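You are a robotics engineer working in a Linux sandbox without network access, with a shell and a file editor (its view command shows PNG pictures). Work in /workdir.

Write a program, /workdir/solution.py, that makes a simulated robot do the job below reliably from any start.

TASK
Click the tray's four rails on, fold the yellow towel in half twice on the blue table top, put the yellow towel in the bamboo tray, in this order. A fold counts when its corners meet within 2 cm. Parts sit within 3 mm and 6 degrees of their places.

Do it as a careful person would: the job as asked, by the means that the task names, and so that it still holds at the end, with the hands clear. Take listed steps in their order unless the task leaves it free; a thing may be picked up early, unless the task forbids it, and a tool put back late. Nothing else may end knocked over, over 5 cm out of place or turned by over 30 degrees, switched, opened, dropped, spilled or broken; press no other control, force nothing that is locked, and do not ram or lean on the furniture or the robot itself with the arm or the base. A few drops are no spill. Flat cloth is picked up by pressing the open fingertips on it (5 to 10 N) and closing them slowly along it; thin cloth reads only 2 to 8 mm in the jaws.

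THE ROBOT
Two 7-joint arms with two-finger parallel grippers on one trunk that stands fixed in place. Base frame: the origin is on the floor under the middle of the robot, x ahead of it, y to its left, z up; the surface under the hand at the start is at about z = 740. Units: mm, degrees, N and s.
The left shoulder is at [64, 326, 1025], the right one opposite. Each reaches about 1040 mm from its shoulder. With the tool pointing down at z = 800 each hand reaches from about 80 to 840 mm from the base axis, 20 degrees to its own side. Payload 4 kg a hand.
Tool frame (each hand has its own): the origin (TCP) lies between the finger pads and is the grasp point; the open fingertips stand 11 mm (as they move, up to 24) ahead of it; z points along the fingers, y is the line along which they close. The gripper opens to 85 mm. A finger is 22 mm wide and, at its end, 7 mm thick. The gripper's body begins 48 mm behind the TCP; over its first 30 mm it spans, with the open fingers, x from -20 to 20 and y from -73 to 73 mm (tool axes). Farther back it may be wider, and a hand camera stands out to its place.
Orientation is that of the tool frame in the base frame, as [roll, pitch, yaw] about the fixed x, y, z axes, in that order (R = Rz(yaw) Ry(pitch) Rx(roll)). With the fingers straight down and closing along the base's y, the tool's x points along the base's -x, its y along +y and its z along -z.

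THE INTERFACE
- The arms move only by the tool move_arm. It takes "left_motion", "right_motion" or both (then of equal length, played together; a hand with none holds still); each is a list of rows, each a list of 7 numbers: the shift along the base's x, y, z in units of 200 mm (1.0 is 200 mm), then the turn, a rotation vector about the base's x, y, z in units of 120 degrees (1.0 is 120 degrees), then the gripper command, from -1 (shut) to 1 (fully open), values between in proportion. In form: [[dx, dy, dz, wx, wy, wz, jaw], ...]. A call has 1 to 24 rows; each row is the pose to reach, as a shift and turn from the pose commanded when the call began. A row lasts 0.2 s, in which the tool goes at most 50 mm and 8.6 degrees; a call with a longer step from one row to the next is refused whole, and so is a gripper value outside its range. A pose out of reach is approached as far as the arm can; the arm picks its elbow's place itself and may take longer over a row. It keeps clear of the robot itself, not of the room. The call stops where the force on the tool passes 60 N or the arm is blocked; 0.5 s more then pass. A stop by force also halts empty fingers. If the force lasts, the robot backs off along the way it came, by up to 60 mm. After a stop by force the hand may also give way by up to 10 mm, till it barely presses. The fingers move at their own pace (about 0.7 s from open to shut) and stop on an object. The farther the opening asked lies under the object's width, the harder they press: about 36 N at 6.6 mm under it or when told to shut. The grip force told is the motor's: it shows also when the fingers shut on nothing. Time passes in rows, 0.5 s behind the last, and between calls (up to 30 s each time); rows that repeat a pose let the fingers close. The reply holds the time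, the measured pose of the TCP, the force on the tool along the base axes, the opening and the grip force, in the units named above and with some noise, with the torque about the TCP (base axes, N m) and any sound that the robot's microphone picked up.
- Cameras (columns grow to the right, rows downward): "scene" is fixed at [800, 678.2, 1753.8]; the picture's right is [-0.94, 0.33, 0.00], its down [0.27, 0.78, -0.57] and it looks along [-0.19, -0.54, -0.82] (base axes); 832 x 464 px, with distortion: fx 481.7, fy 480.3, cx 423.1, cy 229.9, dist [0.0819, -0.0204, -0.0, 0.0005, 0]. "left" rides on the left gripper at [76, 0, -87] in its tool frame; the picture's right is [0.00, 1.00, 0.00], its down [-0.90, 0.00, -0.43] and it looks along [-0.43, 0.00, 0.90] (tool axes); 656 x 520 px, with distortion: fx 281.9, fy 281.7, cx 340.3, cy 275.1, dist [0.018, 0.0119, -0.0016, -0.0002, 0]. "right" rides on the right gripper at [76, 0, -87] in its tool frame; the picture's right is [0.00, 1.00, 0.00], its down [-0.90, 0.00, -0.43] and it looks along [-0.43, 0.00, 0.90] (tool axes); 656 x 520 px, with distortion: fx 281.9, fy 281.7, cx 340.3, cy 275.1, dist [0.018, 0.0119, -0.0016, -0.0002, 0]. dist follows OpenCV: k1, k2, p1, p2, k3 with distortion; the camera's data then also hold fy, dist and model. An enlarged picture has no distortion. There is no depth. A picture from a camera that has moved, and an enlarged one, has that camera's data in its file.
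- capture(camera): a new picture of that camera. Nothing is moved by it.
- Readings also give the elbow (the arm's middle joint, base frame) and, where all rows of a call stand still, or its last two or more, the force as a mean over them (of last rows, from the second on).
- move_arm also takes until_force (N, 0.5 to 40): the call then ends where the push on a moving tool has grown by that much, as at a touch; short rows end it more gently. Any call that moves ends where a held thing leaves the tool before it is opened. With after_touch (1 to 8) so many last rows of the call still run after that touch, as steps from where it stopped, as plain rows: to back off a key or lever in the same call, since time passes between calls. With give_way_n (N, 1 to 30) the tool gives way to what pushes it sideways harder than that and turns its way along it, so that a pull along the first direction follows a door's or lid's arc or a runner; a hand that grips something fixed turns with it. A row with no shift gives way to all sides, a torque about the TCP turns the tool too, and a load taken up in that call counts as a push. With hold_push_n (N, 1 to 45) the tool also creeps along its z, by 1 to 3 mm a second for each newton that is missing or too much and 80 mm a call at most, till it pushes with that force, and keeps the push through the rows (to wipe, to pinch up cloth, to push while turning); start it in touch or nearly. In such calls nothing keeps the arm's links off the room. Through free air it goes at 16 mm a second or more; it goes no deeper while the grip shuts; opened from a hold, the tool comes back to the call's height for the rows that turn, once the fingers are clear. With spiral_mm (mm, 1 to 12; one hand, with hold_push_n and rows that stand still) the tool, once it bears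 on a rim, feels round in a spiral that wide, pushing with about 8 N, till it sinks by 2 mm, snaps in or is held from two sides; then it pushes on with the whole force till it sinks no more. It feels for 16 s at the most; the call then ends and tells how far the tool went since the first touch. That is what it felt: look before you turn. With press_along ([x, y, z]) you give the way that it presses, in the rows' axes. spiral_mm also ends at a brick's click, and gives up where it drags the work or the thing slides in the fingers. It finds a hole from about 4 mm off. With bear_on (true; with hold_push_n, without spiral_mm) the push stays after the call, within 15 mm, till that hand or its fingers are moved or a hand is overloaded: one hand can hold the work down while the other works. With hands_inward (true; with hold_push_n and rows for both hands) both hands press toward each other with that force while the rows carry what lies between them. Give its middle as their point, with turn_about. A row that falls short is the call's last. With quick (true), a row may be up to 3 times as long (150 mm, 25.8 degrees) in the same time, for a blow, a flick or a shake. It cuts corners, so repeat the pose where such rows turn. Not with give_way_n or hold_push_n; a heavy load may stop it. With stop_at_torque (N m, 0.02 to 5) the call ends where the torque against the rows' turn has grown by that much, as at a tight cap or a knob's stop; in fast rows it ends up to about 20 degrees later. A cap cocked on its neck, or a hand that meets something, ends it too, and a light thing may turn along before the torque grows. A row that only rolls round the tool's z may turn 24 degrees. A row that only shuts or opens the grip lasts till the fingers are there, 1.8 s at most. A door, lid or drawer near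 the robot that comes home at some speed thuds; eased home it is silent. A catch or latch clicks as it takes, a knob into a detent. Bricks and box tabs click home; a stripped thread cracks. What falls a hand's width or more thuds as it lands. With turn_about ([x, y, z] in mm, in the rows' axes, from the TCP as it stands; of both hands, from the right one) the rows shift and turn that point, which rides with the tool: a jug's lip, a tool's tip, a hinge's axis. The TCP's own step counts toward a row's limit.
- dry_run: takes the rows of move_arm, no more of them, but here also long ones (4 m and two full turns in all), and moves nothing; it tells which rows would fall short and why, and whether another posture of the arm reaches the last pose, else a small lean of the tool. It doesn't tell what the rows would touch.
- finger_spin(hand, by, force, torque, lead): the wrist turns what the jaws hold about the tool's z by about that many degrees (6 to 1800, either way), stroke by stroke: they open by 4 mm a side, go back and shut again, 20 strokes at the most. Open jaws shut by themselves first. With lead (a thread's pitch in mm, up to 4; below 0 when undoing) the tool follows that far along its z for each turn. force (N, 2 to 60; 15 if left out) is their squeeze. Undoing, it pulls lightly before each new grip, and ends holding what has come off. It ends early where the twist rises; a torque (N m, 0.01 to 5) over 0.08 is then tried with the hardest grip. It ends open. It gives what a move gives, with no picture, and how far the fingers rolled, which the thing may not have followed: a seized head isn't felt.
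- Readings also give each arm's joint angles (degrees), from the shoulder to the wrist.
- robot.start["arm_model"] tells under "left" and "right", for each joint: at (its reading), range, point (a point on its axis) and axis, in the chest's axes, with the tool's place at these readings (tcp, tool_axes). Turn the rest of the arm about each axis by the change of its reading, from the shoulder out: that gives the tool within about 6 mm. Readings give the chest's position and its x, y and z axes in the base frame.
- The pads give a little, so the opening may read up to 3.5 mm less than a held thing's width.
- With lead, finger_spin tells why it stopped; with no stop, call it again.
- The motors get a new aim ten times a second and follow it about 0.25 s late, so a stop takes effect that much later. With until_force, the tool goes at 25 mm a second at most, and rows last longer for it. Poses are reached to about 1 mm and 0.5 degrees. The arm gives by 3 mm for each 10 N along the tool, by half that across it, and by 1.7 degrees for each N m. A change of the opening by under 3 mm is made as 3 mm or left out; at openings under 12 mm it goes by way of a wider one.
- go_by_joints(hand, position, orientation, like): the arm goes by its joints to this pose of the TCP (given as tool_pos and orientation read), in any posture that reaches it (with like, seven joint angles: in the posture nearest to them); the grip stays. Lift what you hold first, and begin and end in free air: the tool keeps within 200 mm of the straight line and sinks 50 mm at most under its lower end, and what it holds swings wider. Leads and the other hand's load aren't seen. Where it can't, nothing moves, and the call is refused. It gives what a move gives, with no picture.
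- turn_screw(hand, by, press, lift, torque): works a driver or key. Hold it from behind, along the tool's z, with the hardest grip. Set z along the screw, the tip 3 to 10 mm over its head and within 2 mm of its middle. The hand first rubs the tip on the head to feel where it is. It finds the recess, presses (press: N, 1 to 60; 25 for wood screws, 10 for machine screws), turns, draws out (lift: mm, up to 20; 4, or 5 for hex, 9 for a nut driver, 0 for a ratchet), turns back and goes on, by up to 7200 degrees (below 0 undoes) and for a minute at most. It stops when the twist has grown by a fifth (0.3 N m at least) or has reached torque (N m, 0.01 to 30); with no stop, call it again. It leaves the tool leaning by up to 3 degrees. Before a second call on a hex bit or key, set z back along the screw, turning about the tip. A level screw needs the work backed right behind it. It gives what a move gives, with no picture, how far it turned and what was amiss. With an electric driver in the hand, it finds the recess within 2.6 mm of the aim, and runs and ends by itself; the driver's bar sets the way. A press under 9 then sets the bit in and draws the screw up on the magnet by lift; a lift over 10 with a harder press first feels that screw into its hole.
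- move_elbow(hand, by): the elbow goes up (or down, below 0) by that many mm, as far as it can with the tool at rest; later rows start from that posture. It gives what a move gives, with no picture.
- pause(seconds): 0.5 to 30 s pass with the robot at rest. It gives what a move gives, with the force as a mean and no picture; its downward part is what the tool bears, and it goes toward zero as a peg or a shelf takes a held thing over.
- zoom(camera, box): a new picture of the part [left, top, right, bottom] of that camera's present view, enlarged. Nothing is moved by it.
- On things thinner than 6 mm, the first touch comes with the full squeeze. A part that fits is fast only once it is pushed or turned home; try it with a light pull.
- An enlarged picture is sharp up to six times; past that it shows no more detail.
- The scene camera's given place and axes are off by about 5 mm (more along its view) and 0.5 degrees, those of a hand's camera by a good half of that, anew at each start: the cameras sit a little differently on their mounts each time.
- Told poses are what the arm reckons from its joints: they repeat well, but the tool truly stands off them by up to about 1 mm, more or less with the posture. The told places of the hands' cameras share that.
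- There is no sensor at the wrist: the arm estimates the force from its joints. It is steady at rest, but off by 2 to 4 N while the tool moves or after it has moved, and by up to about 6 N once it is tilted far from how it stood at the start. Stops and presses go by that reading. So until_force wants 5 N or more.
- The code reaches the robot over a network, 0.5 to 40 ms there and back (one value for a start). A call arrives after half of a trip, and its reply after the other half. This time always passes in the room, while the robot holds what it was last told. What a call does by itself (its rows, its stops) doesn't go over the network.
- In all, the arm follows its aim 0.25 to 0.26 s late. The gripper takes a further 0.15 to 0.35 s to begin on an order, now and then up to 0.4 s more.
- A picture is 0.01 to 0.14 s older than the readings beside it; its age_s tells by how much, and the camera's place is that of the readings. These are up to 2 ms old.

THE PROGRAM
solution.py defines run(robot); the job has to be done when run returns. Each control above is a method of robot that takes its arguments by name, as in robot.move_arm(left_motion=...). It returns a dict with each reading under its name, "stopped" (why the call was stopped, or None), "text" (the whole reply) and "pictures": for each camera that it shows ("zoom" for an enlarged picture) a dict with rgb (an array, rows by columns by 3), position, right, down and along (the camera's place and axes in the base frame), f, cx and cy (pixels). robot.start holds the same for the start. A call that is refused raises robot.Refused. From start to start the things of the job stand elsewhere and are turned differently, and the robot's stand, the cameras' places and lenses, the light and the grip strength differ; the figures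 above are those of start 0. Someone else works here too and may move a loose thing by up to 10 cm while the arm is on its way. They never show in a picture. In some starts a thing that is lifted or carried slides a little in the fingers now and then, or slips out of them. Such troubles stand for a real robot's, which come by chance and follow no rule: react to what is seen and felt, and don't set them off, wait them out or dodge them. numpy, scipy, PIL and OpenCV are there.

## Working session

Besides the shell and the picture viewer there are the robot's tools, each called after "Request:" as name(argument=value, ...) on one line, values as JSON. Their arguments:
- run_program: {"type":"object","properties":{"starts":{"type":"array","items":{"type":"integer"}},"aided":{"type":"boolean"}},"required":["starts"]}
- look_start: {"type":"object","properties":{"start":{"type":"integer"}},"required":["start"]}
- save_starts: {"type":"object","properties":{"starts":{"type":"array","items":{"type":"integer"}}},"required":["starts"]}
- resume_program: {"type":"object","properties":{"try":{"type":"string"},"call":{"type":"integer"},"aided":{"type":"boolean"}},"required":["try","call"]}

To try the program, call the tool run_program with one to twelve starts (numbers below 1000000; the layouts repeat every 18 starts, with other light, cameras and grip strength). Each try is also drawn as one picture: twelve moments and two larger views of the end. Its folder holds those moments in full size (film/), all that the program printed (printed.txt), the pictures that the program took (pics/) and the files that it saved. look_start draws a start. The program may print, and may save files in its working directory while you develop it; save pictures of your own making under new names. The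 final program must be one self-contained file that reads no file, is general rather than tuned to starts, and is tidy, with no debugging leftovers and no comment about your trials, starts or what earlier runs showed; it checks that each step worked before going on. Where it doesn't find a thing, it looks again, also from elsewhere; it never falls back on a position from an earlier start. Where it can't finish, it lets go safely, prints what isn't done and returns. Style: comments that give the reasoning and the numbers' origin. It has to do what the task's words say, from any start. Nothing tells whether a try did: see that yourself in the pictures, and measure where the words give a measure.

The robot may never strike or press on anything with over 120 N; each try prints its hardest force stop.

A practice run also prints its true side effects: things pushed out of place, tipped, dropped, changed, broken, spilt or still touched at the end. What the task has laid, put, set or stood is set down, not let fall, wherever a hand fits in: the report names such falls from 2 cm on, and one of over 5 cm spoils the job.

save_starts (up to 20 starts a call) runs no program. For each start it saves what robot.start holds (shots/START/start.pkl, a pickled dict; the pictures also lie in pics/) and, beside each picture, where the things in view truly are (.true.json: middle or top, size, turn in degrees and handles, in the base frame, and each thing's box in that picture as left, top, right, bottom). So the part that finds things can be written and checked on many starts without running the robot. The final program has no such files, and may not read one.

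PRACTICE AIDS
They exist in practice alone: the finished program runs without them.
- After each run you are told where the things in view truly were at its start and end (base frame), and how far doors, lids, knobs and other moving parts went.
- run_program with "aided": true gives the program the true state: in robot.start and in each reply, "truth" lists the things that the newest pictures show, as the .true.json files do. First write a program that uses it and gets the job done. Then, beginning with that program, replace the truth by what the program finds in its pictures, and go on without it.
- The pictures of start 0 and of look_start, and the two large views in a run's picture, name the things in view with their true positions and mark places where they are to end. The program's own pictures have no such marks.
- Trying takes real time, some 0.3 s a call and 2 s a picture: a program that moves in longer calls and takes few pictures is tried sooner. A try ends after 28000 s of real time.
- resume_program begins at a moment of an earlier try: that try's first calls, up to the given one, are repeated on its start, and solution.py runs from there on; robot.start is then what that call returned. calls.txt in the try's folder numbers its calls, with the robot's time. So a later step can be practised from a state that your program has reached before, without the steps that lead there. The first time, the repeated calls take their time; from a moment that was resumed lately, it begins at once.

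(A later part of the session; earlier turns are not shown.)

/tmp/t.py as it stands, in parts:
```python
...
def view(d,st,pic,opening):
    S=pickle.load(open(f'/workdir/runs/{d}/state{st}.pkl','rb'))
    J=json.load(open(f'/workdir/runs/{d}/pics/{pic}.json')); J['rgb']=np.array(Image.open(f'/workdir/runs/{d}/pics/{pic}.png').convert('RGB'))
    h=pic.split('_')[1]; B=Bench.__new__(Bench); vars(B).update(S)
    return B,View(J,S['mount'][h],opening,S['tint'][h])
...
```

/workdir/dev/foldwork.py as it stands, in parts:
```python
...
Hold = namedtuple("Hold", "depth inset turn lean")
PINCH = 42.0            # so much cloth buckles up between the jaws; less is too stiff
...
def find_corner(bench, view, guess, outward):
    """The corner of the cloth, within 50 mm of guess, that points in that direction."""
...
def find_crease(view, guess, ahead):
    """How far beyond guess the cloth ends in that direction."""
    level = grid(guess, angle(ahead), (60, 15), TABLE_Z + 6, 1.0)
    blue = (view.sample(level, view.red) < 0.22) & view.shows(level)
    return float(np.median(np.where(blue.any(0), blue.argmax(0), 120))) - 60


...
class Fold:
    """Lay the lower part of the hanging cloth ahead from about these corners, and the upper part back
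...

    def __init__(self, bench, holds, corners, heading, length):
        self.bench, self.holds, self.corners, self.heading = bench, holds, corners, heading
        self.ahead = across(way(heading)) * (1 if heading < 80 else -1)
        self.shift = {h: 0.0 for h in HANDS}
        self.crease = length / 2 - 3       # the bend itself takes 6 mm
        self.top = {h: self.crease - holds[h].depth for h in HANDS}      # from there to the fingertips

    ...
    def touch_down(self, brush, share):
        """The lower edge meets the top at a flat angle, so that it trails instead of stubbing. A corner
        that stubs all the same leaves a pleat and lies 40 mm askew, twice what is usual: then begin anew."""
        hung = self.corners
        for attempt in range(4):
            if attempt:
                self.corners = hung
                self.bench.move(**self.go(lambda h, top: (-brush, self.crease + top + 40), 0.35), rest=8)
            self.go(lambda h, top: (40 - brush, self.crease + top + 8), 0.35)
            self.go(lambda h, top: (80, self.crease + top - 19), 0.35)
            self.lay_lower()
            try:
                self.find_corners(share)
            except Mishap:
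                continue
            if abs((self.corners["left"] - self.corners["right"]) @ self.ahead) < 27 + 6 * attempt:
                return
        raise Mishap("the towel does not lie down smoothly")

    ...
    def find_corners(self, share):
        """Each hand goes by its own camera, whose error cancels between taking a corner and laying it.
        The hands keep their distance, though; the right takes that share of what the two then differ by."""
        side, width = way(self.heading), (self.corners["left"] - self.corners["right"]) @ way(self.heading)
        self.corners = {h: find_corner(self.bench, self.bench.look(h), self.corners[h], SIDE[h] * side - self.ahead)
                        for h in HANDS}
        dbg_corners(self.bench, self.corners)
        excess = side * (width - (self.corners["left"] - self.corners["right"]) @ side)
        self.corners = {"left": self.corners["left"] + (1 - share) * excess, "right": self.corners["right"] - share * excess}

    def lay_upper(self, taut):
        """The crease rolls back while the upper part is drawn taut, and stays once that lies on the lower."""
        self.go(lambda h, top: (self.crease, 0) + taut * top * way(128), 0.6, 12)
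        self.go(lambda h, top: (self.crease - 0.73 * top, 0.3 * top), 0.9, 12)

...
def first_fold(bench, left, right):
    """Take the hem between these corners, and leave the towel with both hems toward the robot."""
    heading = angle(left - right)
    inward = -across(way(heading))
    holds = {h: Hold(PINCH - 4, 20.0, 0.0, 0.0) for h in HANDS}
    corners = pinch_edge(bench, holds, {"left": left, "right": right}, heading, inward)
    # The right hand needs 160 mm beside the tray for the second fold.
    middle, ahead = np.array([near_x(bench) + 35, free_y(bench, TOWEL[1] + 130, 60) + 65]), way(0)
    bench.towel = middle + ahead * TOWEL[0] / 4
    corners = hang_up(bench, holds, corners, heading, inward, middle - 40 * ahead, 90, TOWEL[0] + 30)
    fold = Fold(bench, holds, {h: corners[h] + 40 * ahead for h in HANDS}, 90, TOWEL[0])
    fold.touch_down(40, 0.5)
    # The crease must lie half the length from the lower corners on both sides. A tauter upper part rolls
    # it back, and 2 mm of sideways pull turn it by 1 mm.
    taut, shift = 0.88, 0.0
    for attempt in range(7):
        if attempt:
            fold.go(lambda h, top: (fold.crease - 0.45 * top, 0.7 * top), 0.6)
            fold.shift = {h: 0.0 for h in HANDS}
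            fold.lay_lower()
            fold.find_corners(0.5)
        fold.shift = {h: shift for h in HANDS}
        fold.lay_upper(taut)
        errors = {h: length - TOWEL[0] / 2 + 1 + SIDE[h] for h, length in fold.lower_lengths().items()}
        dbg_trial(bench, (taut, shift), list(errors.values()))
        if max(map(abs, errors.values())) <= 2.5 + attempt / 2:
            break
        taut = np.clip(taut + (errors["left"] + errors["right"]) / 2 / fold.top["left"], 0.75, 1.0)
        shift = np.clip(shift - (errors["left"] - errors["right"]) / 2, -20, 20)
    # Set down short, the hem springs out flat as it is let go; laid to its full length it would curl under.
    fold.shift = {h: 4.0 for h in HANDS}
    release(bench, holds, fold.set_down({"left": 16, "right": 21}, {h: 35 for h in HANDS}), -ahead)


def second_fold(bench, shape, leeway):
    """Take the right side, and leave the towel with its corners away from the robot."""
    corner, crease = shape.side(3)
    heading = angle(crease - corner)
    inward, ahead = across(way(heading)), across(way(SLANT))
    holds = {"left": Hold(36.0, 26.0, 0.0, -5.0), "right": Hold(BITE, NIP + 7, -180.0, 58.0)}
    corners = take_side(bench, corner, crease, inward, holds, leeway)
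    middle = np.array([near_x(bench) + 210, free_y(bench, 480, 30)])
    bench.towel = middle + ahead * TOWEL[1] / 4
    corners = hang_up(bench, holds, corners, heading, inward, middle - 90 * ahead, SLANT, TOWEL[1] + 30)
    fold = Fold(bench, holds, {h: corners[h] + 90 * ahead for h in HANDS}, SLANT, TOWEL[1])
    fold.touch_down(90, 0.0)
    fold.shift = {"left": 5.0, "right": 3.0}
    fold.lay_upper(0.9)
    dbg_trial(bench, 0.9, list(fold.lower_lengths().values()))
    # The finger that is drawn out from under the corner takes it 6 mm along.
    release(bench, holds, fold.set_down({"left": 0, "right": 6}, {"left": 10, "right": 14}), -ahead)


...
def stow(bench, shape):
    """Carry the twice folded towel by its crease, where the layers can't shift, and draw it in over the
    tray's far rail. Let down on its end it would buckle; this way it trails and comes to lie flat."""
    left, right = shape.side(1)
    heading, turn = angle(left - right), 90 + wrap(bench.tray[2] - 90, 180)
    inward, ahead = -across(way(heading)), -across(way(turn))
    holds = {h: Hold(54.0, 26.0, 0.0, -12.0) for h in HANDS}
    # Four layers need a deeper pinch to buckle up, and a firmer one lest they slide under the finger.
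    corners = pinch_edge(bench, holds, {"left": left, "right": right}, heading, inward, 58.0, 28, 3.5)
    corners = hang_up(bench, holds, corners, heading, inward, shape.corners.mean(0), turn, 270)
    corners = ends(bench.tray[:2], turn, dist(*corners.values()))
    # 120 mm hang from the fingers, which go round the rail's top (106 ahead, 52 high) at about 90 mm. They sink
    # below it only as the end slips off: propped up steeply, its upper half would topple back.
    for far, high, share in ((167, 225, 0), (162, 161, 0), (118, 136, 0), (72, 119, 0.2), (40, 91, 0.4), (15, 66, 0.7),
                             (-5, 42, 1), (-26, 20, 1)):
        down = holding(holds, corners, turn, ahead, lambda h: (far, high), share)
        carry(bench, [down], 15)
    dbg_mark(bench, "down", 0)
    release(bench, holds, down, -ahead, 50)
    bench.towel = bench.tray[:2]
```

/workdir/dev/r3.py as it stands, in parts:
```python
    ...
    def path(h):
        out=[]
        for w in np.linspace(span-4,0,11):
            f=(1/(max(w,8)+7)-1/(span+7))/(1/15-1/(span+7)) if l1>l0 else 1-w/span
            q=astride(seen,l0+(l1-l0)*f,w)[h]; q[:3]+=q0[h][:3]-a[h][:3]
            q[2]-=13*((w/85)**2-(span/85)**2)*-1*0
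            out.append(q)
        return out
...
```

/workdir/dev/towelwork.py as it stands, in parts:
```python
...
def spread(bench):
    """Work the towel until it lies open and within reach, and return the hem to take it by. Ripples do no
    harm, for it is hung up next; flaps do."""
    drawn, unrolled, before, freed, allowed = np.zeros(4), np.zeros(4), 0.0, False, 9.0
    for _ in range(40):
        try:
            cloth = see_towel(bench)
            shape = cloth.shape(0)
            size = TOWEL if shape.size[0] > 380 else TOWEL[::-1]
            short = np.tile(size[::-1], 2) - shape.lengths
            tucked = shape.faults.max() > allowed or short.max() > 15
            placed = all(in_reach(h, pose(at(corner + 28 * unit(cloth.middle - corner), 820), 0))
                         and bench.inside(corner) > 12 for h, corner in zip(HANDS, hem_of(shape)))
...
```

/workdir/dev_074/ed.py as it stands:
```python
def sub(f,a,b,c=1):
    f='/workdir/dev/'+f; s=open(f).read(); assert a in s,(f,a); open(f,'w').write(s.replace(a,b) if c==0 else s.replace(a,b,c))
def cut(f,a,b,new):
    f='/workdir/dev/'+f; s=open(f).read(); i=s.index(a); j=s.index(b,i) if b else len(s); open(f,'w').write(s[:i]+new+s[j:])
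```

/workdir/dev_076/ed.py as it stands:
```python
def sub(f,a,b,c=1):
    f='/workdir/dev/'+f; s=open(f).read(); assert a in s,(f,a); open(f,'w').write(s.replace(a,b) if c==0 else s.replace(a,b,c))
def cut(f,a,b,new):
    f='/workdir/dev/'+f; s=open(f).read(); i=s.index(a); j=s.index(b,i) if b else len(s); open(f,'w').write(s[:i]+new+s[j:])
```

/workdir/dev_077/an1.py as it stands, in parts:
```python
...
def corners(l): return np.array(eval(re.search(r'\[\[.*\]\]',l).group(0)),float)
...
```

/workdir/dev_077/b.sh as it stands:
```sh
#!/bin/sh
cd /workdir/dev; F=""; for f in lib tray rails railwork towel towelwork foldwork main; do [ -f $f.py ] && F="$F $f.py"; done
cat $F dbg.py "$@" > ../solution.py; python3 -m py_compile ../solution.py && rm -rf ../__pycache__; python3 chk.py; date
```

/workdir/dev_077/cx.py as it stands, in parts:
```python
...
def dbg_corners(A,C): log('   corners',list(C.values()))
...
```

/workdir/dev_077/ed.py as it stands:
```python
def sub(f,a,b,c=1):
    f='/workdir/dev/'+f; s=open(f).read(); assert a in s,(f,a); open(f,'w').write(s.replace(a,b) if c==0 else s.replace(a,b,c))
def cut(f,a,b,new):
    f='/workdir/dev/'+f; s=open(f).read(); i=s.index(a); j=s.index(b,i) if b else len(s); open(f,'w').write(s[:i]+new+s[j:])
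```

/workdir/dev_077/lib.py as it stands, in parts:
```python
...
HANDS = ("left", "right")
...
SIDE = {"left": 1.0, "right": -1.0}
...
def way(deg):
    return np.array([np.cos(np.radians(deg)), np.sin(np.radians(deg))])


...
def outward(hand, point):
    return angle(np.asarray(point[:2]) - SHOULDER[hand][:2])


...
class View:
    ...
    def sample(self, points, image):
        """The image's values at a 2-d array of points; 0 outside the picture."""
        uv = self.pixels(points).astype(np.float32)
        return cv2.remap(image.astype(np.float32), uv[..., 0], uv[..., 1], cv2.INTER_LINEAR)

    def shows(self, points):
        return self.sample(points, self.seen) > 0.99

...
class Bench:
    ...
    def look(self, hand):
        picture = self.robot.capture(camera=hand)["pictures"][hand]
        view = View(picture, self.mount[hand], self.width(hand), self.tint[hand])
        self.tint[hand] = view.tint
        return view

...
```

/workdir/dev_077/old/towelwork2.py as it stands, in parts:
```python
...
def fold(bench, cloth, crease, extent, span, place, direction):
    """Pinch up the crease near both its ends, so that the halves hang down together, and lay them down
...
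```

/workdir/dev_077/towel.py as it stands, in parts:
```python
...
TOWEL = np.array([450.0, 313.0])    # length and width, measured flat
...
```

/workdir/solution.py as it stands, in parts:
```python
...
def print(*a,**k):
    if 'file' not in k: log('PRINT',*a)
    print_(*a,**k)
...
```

View /workdir/pics/m.png

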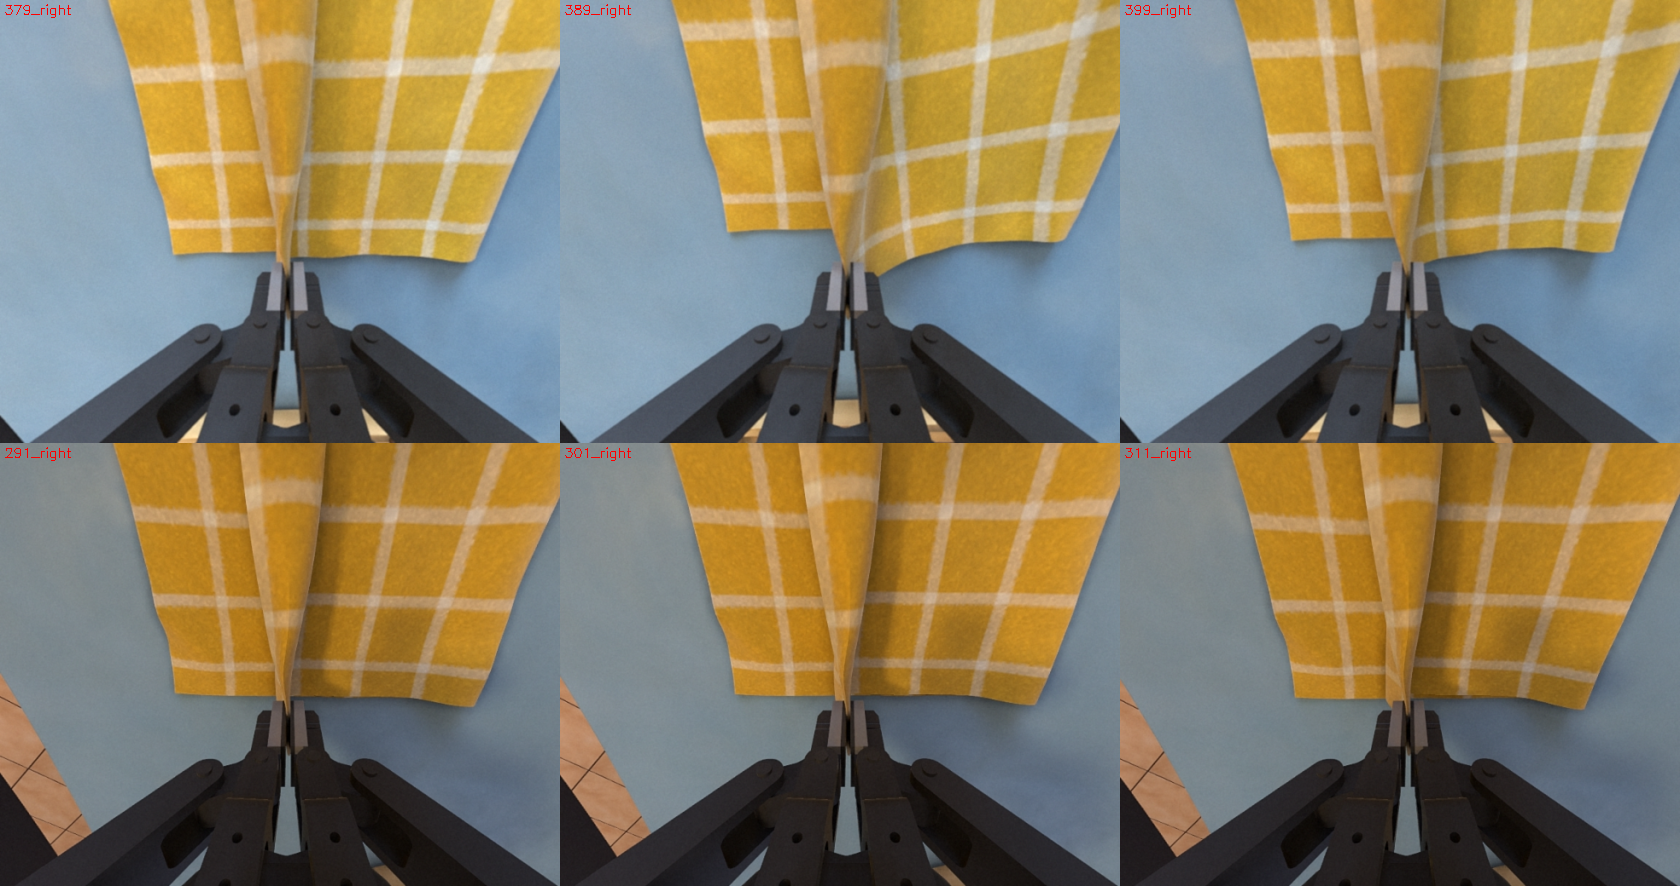

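```bash
cd /workdir; cp -r dev dev_084; cd dev; cat > /tmp/e.py <<'E'
exec(open('/workdir/dev/ed.py').read())
f='foldwork.py'
sub(f,'''    blue = (view.sample(level, view.red) < 0.22) & view.shows(level)
    return float(np.median(np.where(blue.any(0), blue.argmax(0), 120))) - 60
''','''    # Counted from outside, for glare on the cloth can pass for the top.
    return 61 - float(np.median(((view.sample(level, view.red) > 0.22) & view.shows(level))[::-1].argmax(0)))
''')
sub(f,'''heading, length):
        self.bench, self.holds, self.corners, self.heading = bench, holds, corners, heading
''','''heading, length, width):
        self.bench, self.holds, self.corners, self.heading, self.width = bench, holds, corners, heading, width
''')
cut(f,'''        """The lower edge meets the top at a flat angle''','''            if attempt:
                self.corners = hung''','''        """The lower edge meets the top at a flat angle, so that it trails instead of stubbing. A corner that
        stubs all the same leaves a pleat: it lies 40 mm askew (20 are usual), or draws the edge together
        by 10 mm and more (5 are usual). Then begin anew, and be less choosy each time."""
        hung = self.corners
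        for attempt in range(6):
''')
sub(f,'''                self.find_corners(share)
            except Mishap:
                continue
            if abs((self.corners["left"] - self.corners["right"]) @ self.ahead) < 27 + 6 * attempt:
''','''                edge = self.find_corners(share)
            except Mishap:
                continue
            if abs(edge @ self.ahead) < 27 + 4 * attempt and self.width - edge @ way(self.heading) < 8 + 1.5 * attempt ** 2:
''')
cut(f,'''        The hands keep their distance, though;''','''    def lay_upper''','''        The hands keep their distance, though; the right takes that share of what the two then differ by.
        Returns the lower edge as it was seen."""
        side = way(self.heading)
        seen = {h: find_corner(self.bench, self.bench.look(h), self.corners[h], SIDE[h] * side - self.ahead) for h in HANDS}
        dbg_corners(self.bench, seen)
        edge = seen["left"] - seen["right"]
        excess = side * ((self.corners["left"] - self.corners["right"] - edge) @ side)
        self.corners = {"left": seen["left"] + (1 - share) * excess, "right": seen["right"] - share * excess}
        return edge

''')
sub(f,'''    holds = {h: Hold(PINCH - 4, 20.0, 0.0, 0.0) for h in HANDS}
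''','''    # The right corner tends to stub as it is let go, so it is tipped outward.
    holds = {"left": Hold(PINCH - 4, 20.0, 0.0, 0.0), "right": Hold(PINCH - 4, 20.0, 0.0, -20.0)}
''')
sub(f,"for h in HANDS}, 90, TOWEL[0])","for h in HANDS}, 90, *TOWEL)")
sub(f,"SLANT, TOWEL[1])\n    fold.touch","SLANT, TOWEL[1], TOWEL[0] / 2)\n    fold.touch")
sub(f,"length - TOWEL[0] / 2 + 1 + SIDE[h] for","length - lower[h] for")
sub(f,'''    # The crease must lie half the length from the lower corners on both sides. A tauter upper part rolls
    # it back, and 2 mm of sideways pull turn it by 1 mm.
    taut, shift = 0.88, 0.0
''','''    # The crease must lie half the length from the lower corners; on the right it rolls back a little
    # more later. A tauter upper part rolls it back, and 2 mm of sideways pull turn it by 1 mm.
    lower, taut, shift = {"left": TOWEL[0] / 2 - 3.5, "right": TOWEL[0] / 2 + 1}, 0.90, -5.0
''')
sub(f,'{"left": 16, "right": 21}','{"left": 16, "right": 19}')
sub(f,'''    holds = {h: Hold(54.0, 26.0, 0.0, -12.0) for h in HANDS}
''','''    holds = {"left": Hold(54.0, 23.0, 0.0, -12.0), "right": Hold(54.0, 30.0, 0.0, -12.0)}      # the loose edges lie right
''')
E
python3 /tmp/e.py; sed -n '/^class Fold/,/^def second_fold/p' foldwork.py
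```

```text
class Fold:
    """Lay the lower part of the hanging cloth ahead from about these corners, and the upper part back
    on it. Turning an edge over would leave the held part tucked under; this way it keeps its face up."""

    def __init__(self, bench, holds, corners, heading, length, width):
        self.bench, self.holds, self.corners, self.heading, self.width = bench, holds, corners, heading, width
        self.ahead = across(way(heading)) * (1 if heading < 80 else -1)
        self.shift = {h: 0.0 for h in HANDS}
        self.crease = length / 2 - 3       # the bend itself takes 6 mm
        self.top = {h: self.crease - holds[h].depth for h in HANDS}      # from there to the fingertips

    def go(self, place, share, step=15):
        corners = {h: self.corners[h] + self.shift[h] * way(self.heading) for h in HANDS}
        station = holding(self.holds, corners, self.heading, self.ahead, lambda h: place(h, self.top[h]), share)
        carry(self.bench, [station], step)
        return station

    def touch_down(self, brush, share):
        """The lower edge meets the top at a flat angle, so that it trails instead of stubbing. A corner that
        stubs all the same leaves a pleat: it lies 40 mm askew (20 are usual), or draws the edge together
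        by 10 mm and more (5 are usual). Then begin anew, and be less choosy each time."""
        hung = self.corners
        for attempt in range(6):
            if attempt:
                self.corners = hung
                self.bench.move(**self.go(lambda h, top: (-brush, self.crease + top + 40), 0.35), rest=8)
            self.go(lambda h, top: (40 - brush, self.crease + top + 8), 0.35)
            self.go(lambda h, top: (80, self.crease + top - 19), 0.35)
            self.lay_lower()
            try:
                edge = self.find_corners(share)
            except Mishap:
                continue
            if abs(edge @ self.ahead) < 27 + 4 * attempt and self.width - edge @ way(self.heading) < 8 + 1.5 * attempt ** 2:
                return
        raise Mishap("the towel does not lie down smoothly")

    def lay_lower(self):
        """Going 45 mm beyond the crease draws the lower part taut."""
        self.go(lambda h, top: (self.crease + 45, top), 0.3)
        self.go(lambda h, top: (self.crease + 5, top - 2), 0.3)

    def find_corners(self, share):
        """Each hand goes by its own camera, whose error cancels between taking a corner and laying it.
        The hands keep their distance, though; the right takes that share of what the two then differ by.
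        Returns the lower edge as it was seen."""
        side = way(self.heading)
        seen = {h: find_corner(self.bench, self.bench.look(h), self.corners[h], SIDE[h] * side - self.ahead) for h in HANDS}
        dbg_corners(self.bench, seen)
        edge = seen["left"] - seen["right"]
        excess = side * ((self.corners["left"] - self.corners["right"] - edge) @ side)
        self.corners = {"left": seen["left"] + (1 - share) * excess, "right": seen["right"] - share * excess}
        return edge

    def lay_upper(self, taut):
        """The crease rolls back while the upper part is drawn taut, and stays once that lies on the lower."""
        self.go(lambda h, top: (self.crease, 0) + taut * top * way(128), 0.6, 12)
        self.go(lambda h, top: (self.crease - 0.73 * top, 0.3 * top), 0.9, 12)

    def lower_lengths(self):
        inset = {h: -SIDE[h] * 35 * way(self.heading) for h in HANDS}
        return {h: self.crease + find_crease(self.bench.look(h), self.corners[h] + self.crease * self.ahead + inset[h], self.ahead)
                for h in HANDS}

    def set_down(self, short, high):
        return self.go(lambda h, top: (self.crease - top + short[h], high[h]), 1.0, 12)


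def first_fold(bench, left, right):
    """Take the hem between these corners, and leave the towel with both hems toward the robot."""
    heading = angle(left - right)
    inward = -across(way(heading))
    # The right corner tends to stub as it is let go, so it is tipped outward.
    holds = {"left": Hold(PINCH - 4, 20.0, 0.0, 0.0), "right": Hold(PINCH - 4, 20.0, 0.0, -20.0)}
    corners = pinch_edge(bench, holds, {"left": left, "right": right}, heading, inward)
    # The right hand needs 160 mm beside the tray for the second fold.
    middle, ahead = np.array([near_x(bench) + 35, free_y(bench, TOWEL[1] + 130, 60) + 65]), way(0)
    bench.towel = middle + ahead * TOWEL[0] / 4
    corners = hang_up(bench, holds, corners, heading, inward, middle - 40 * ahead, 90, TOWEL[0] + 30)
    fold = Fold(bench, holds, {h: corners[h] + 40 * ahead for h in HANDS}, 90, *TOWEL)
    fold.touch_down(40, 0.5)
    # The crease must lie half the length from the lower corners; on the right it rolls back a little
    # more later. A tauter upper part rolls it back, and 2 mm of sideways pull turn it by 1 mm.
    lower, taut, shift = {"left": TOWEL[0] / 2 - 3.5, "right": TOWEL[0] / 2 + 1}, 0.90, -5.0
    for attempt in range(7):
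        if attempt:
            fold.go(lambda h, top: (fold.crease - 0.45 * top, 0.7 * top), 0.6)
            fold.shift = {h: 0.0 for h in HANDS}
            fold.lay_lower()
            fold.find_corners(0.5)
        fold.shift = {h: shift for h in HANDS}
        fold.lay_upper(taut)
        errors = {h: length - lower[h] for h, length in fold.lower_lengths().items()}
        dbg_trial(bench, (taut, shift), list(errors.values()))
        if max(map(abs, errors.values())) <= 2.5 + attempt / 2:
            break
        taut = np.clip(taut + (errors["left"] + errors["right"]) / 2 / fold.top["left"], 0.75, 1.0)
        shift = np.clip(shift - (errors["left"] - errors["right"]) / 2, -20, 20)
    # Set down short, the hem springs out flat as it is let go; laid to its full length it would curl under.
    fold.shift = {h: 4.0 for h in HANDS}
    release(bench, holds, fold.set_down({"left": 16, "right": 19}, {h: 35 for h in HANDS}), -ahead)


def second_fold(bench, shape, leeway):
```

```bash
cd /workdir/dev; cat > /tmp/e.py <<'E'
exec(open('/workdir/dev/ed.py').read())
f='foldwork.py'
sub(f,'''    # The right corner tends to stub as it is let go, so it is tipped outward.
    holds = {"left": Hold(PINCH - 4, 20.0, 0.0, 0.0), "right": Hold(PINCH - 4, 20.0, 0.0, -20.0)}
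''','''    holds = {h: Hold(PINCH - 4, 20.0, 0.0, 0.0) for h in HANDS}
''')
sub(f,'''    fold.shift = {h: 4.0 for h in HANDS}
''','''    # The right corner tends to stub even so, and is tipped outward. The upper layer goes 4 mm to the left,
    # since it has the longer way round the second crease.
    holds["right"] = holds["right"]._replace(lean=-20.0)
    fold.shift = {h: 4.0 for h in HANDS}
''')
E
python3 /tmp/e.py; grep -n "drag_tray" -A32 railwork.py | sed -n 1,5p; ./b.sh hooks.py; sed -i 's/for _ in range(40):/for _ in range(26):/' ../solution.py; grep -c "range(26)" ../solution.py
cat > /tmp/t.py <<'E'
import sys,json,numpy as np,cv2
sys.path.insert(0,'/workdir'); import os; os.chdir('/tmp')
import solution as S
print(S.Fold.__init__.__code__.co_varnames)
E
python3 /tmp/t.py; rm -rf /workdir/__pycache__
```

```text
69:def drag_tray(bench, goal):
70-    """Slide the tray to that pose by the middle of one side, and see where it came to stand."""
71-    for _ in range(3):
72-        start = bench.tray.copy()
73-        if dist(start[:2], goal[:2]) < 12 and abs(goal[2] - start[2]) < 5:
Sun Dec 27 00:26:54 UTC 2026
1
('self', 'bench', 'holds', 'corners', 'heading', 'length', 'width', 'h')
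```

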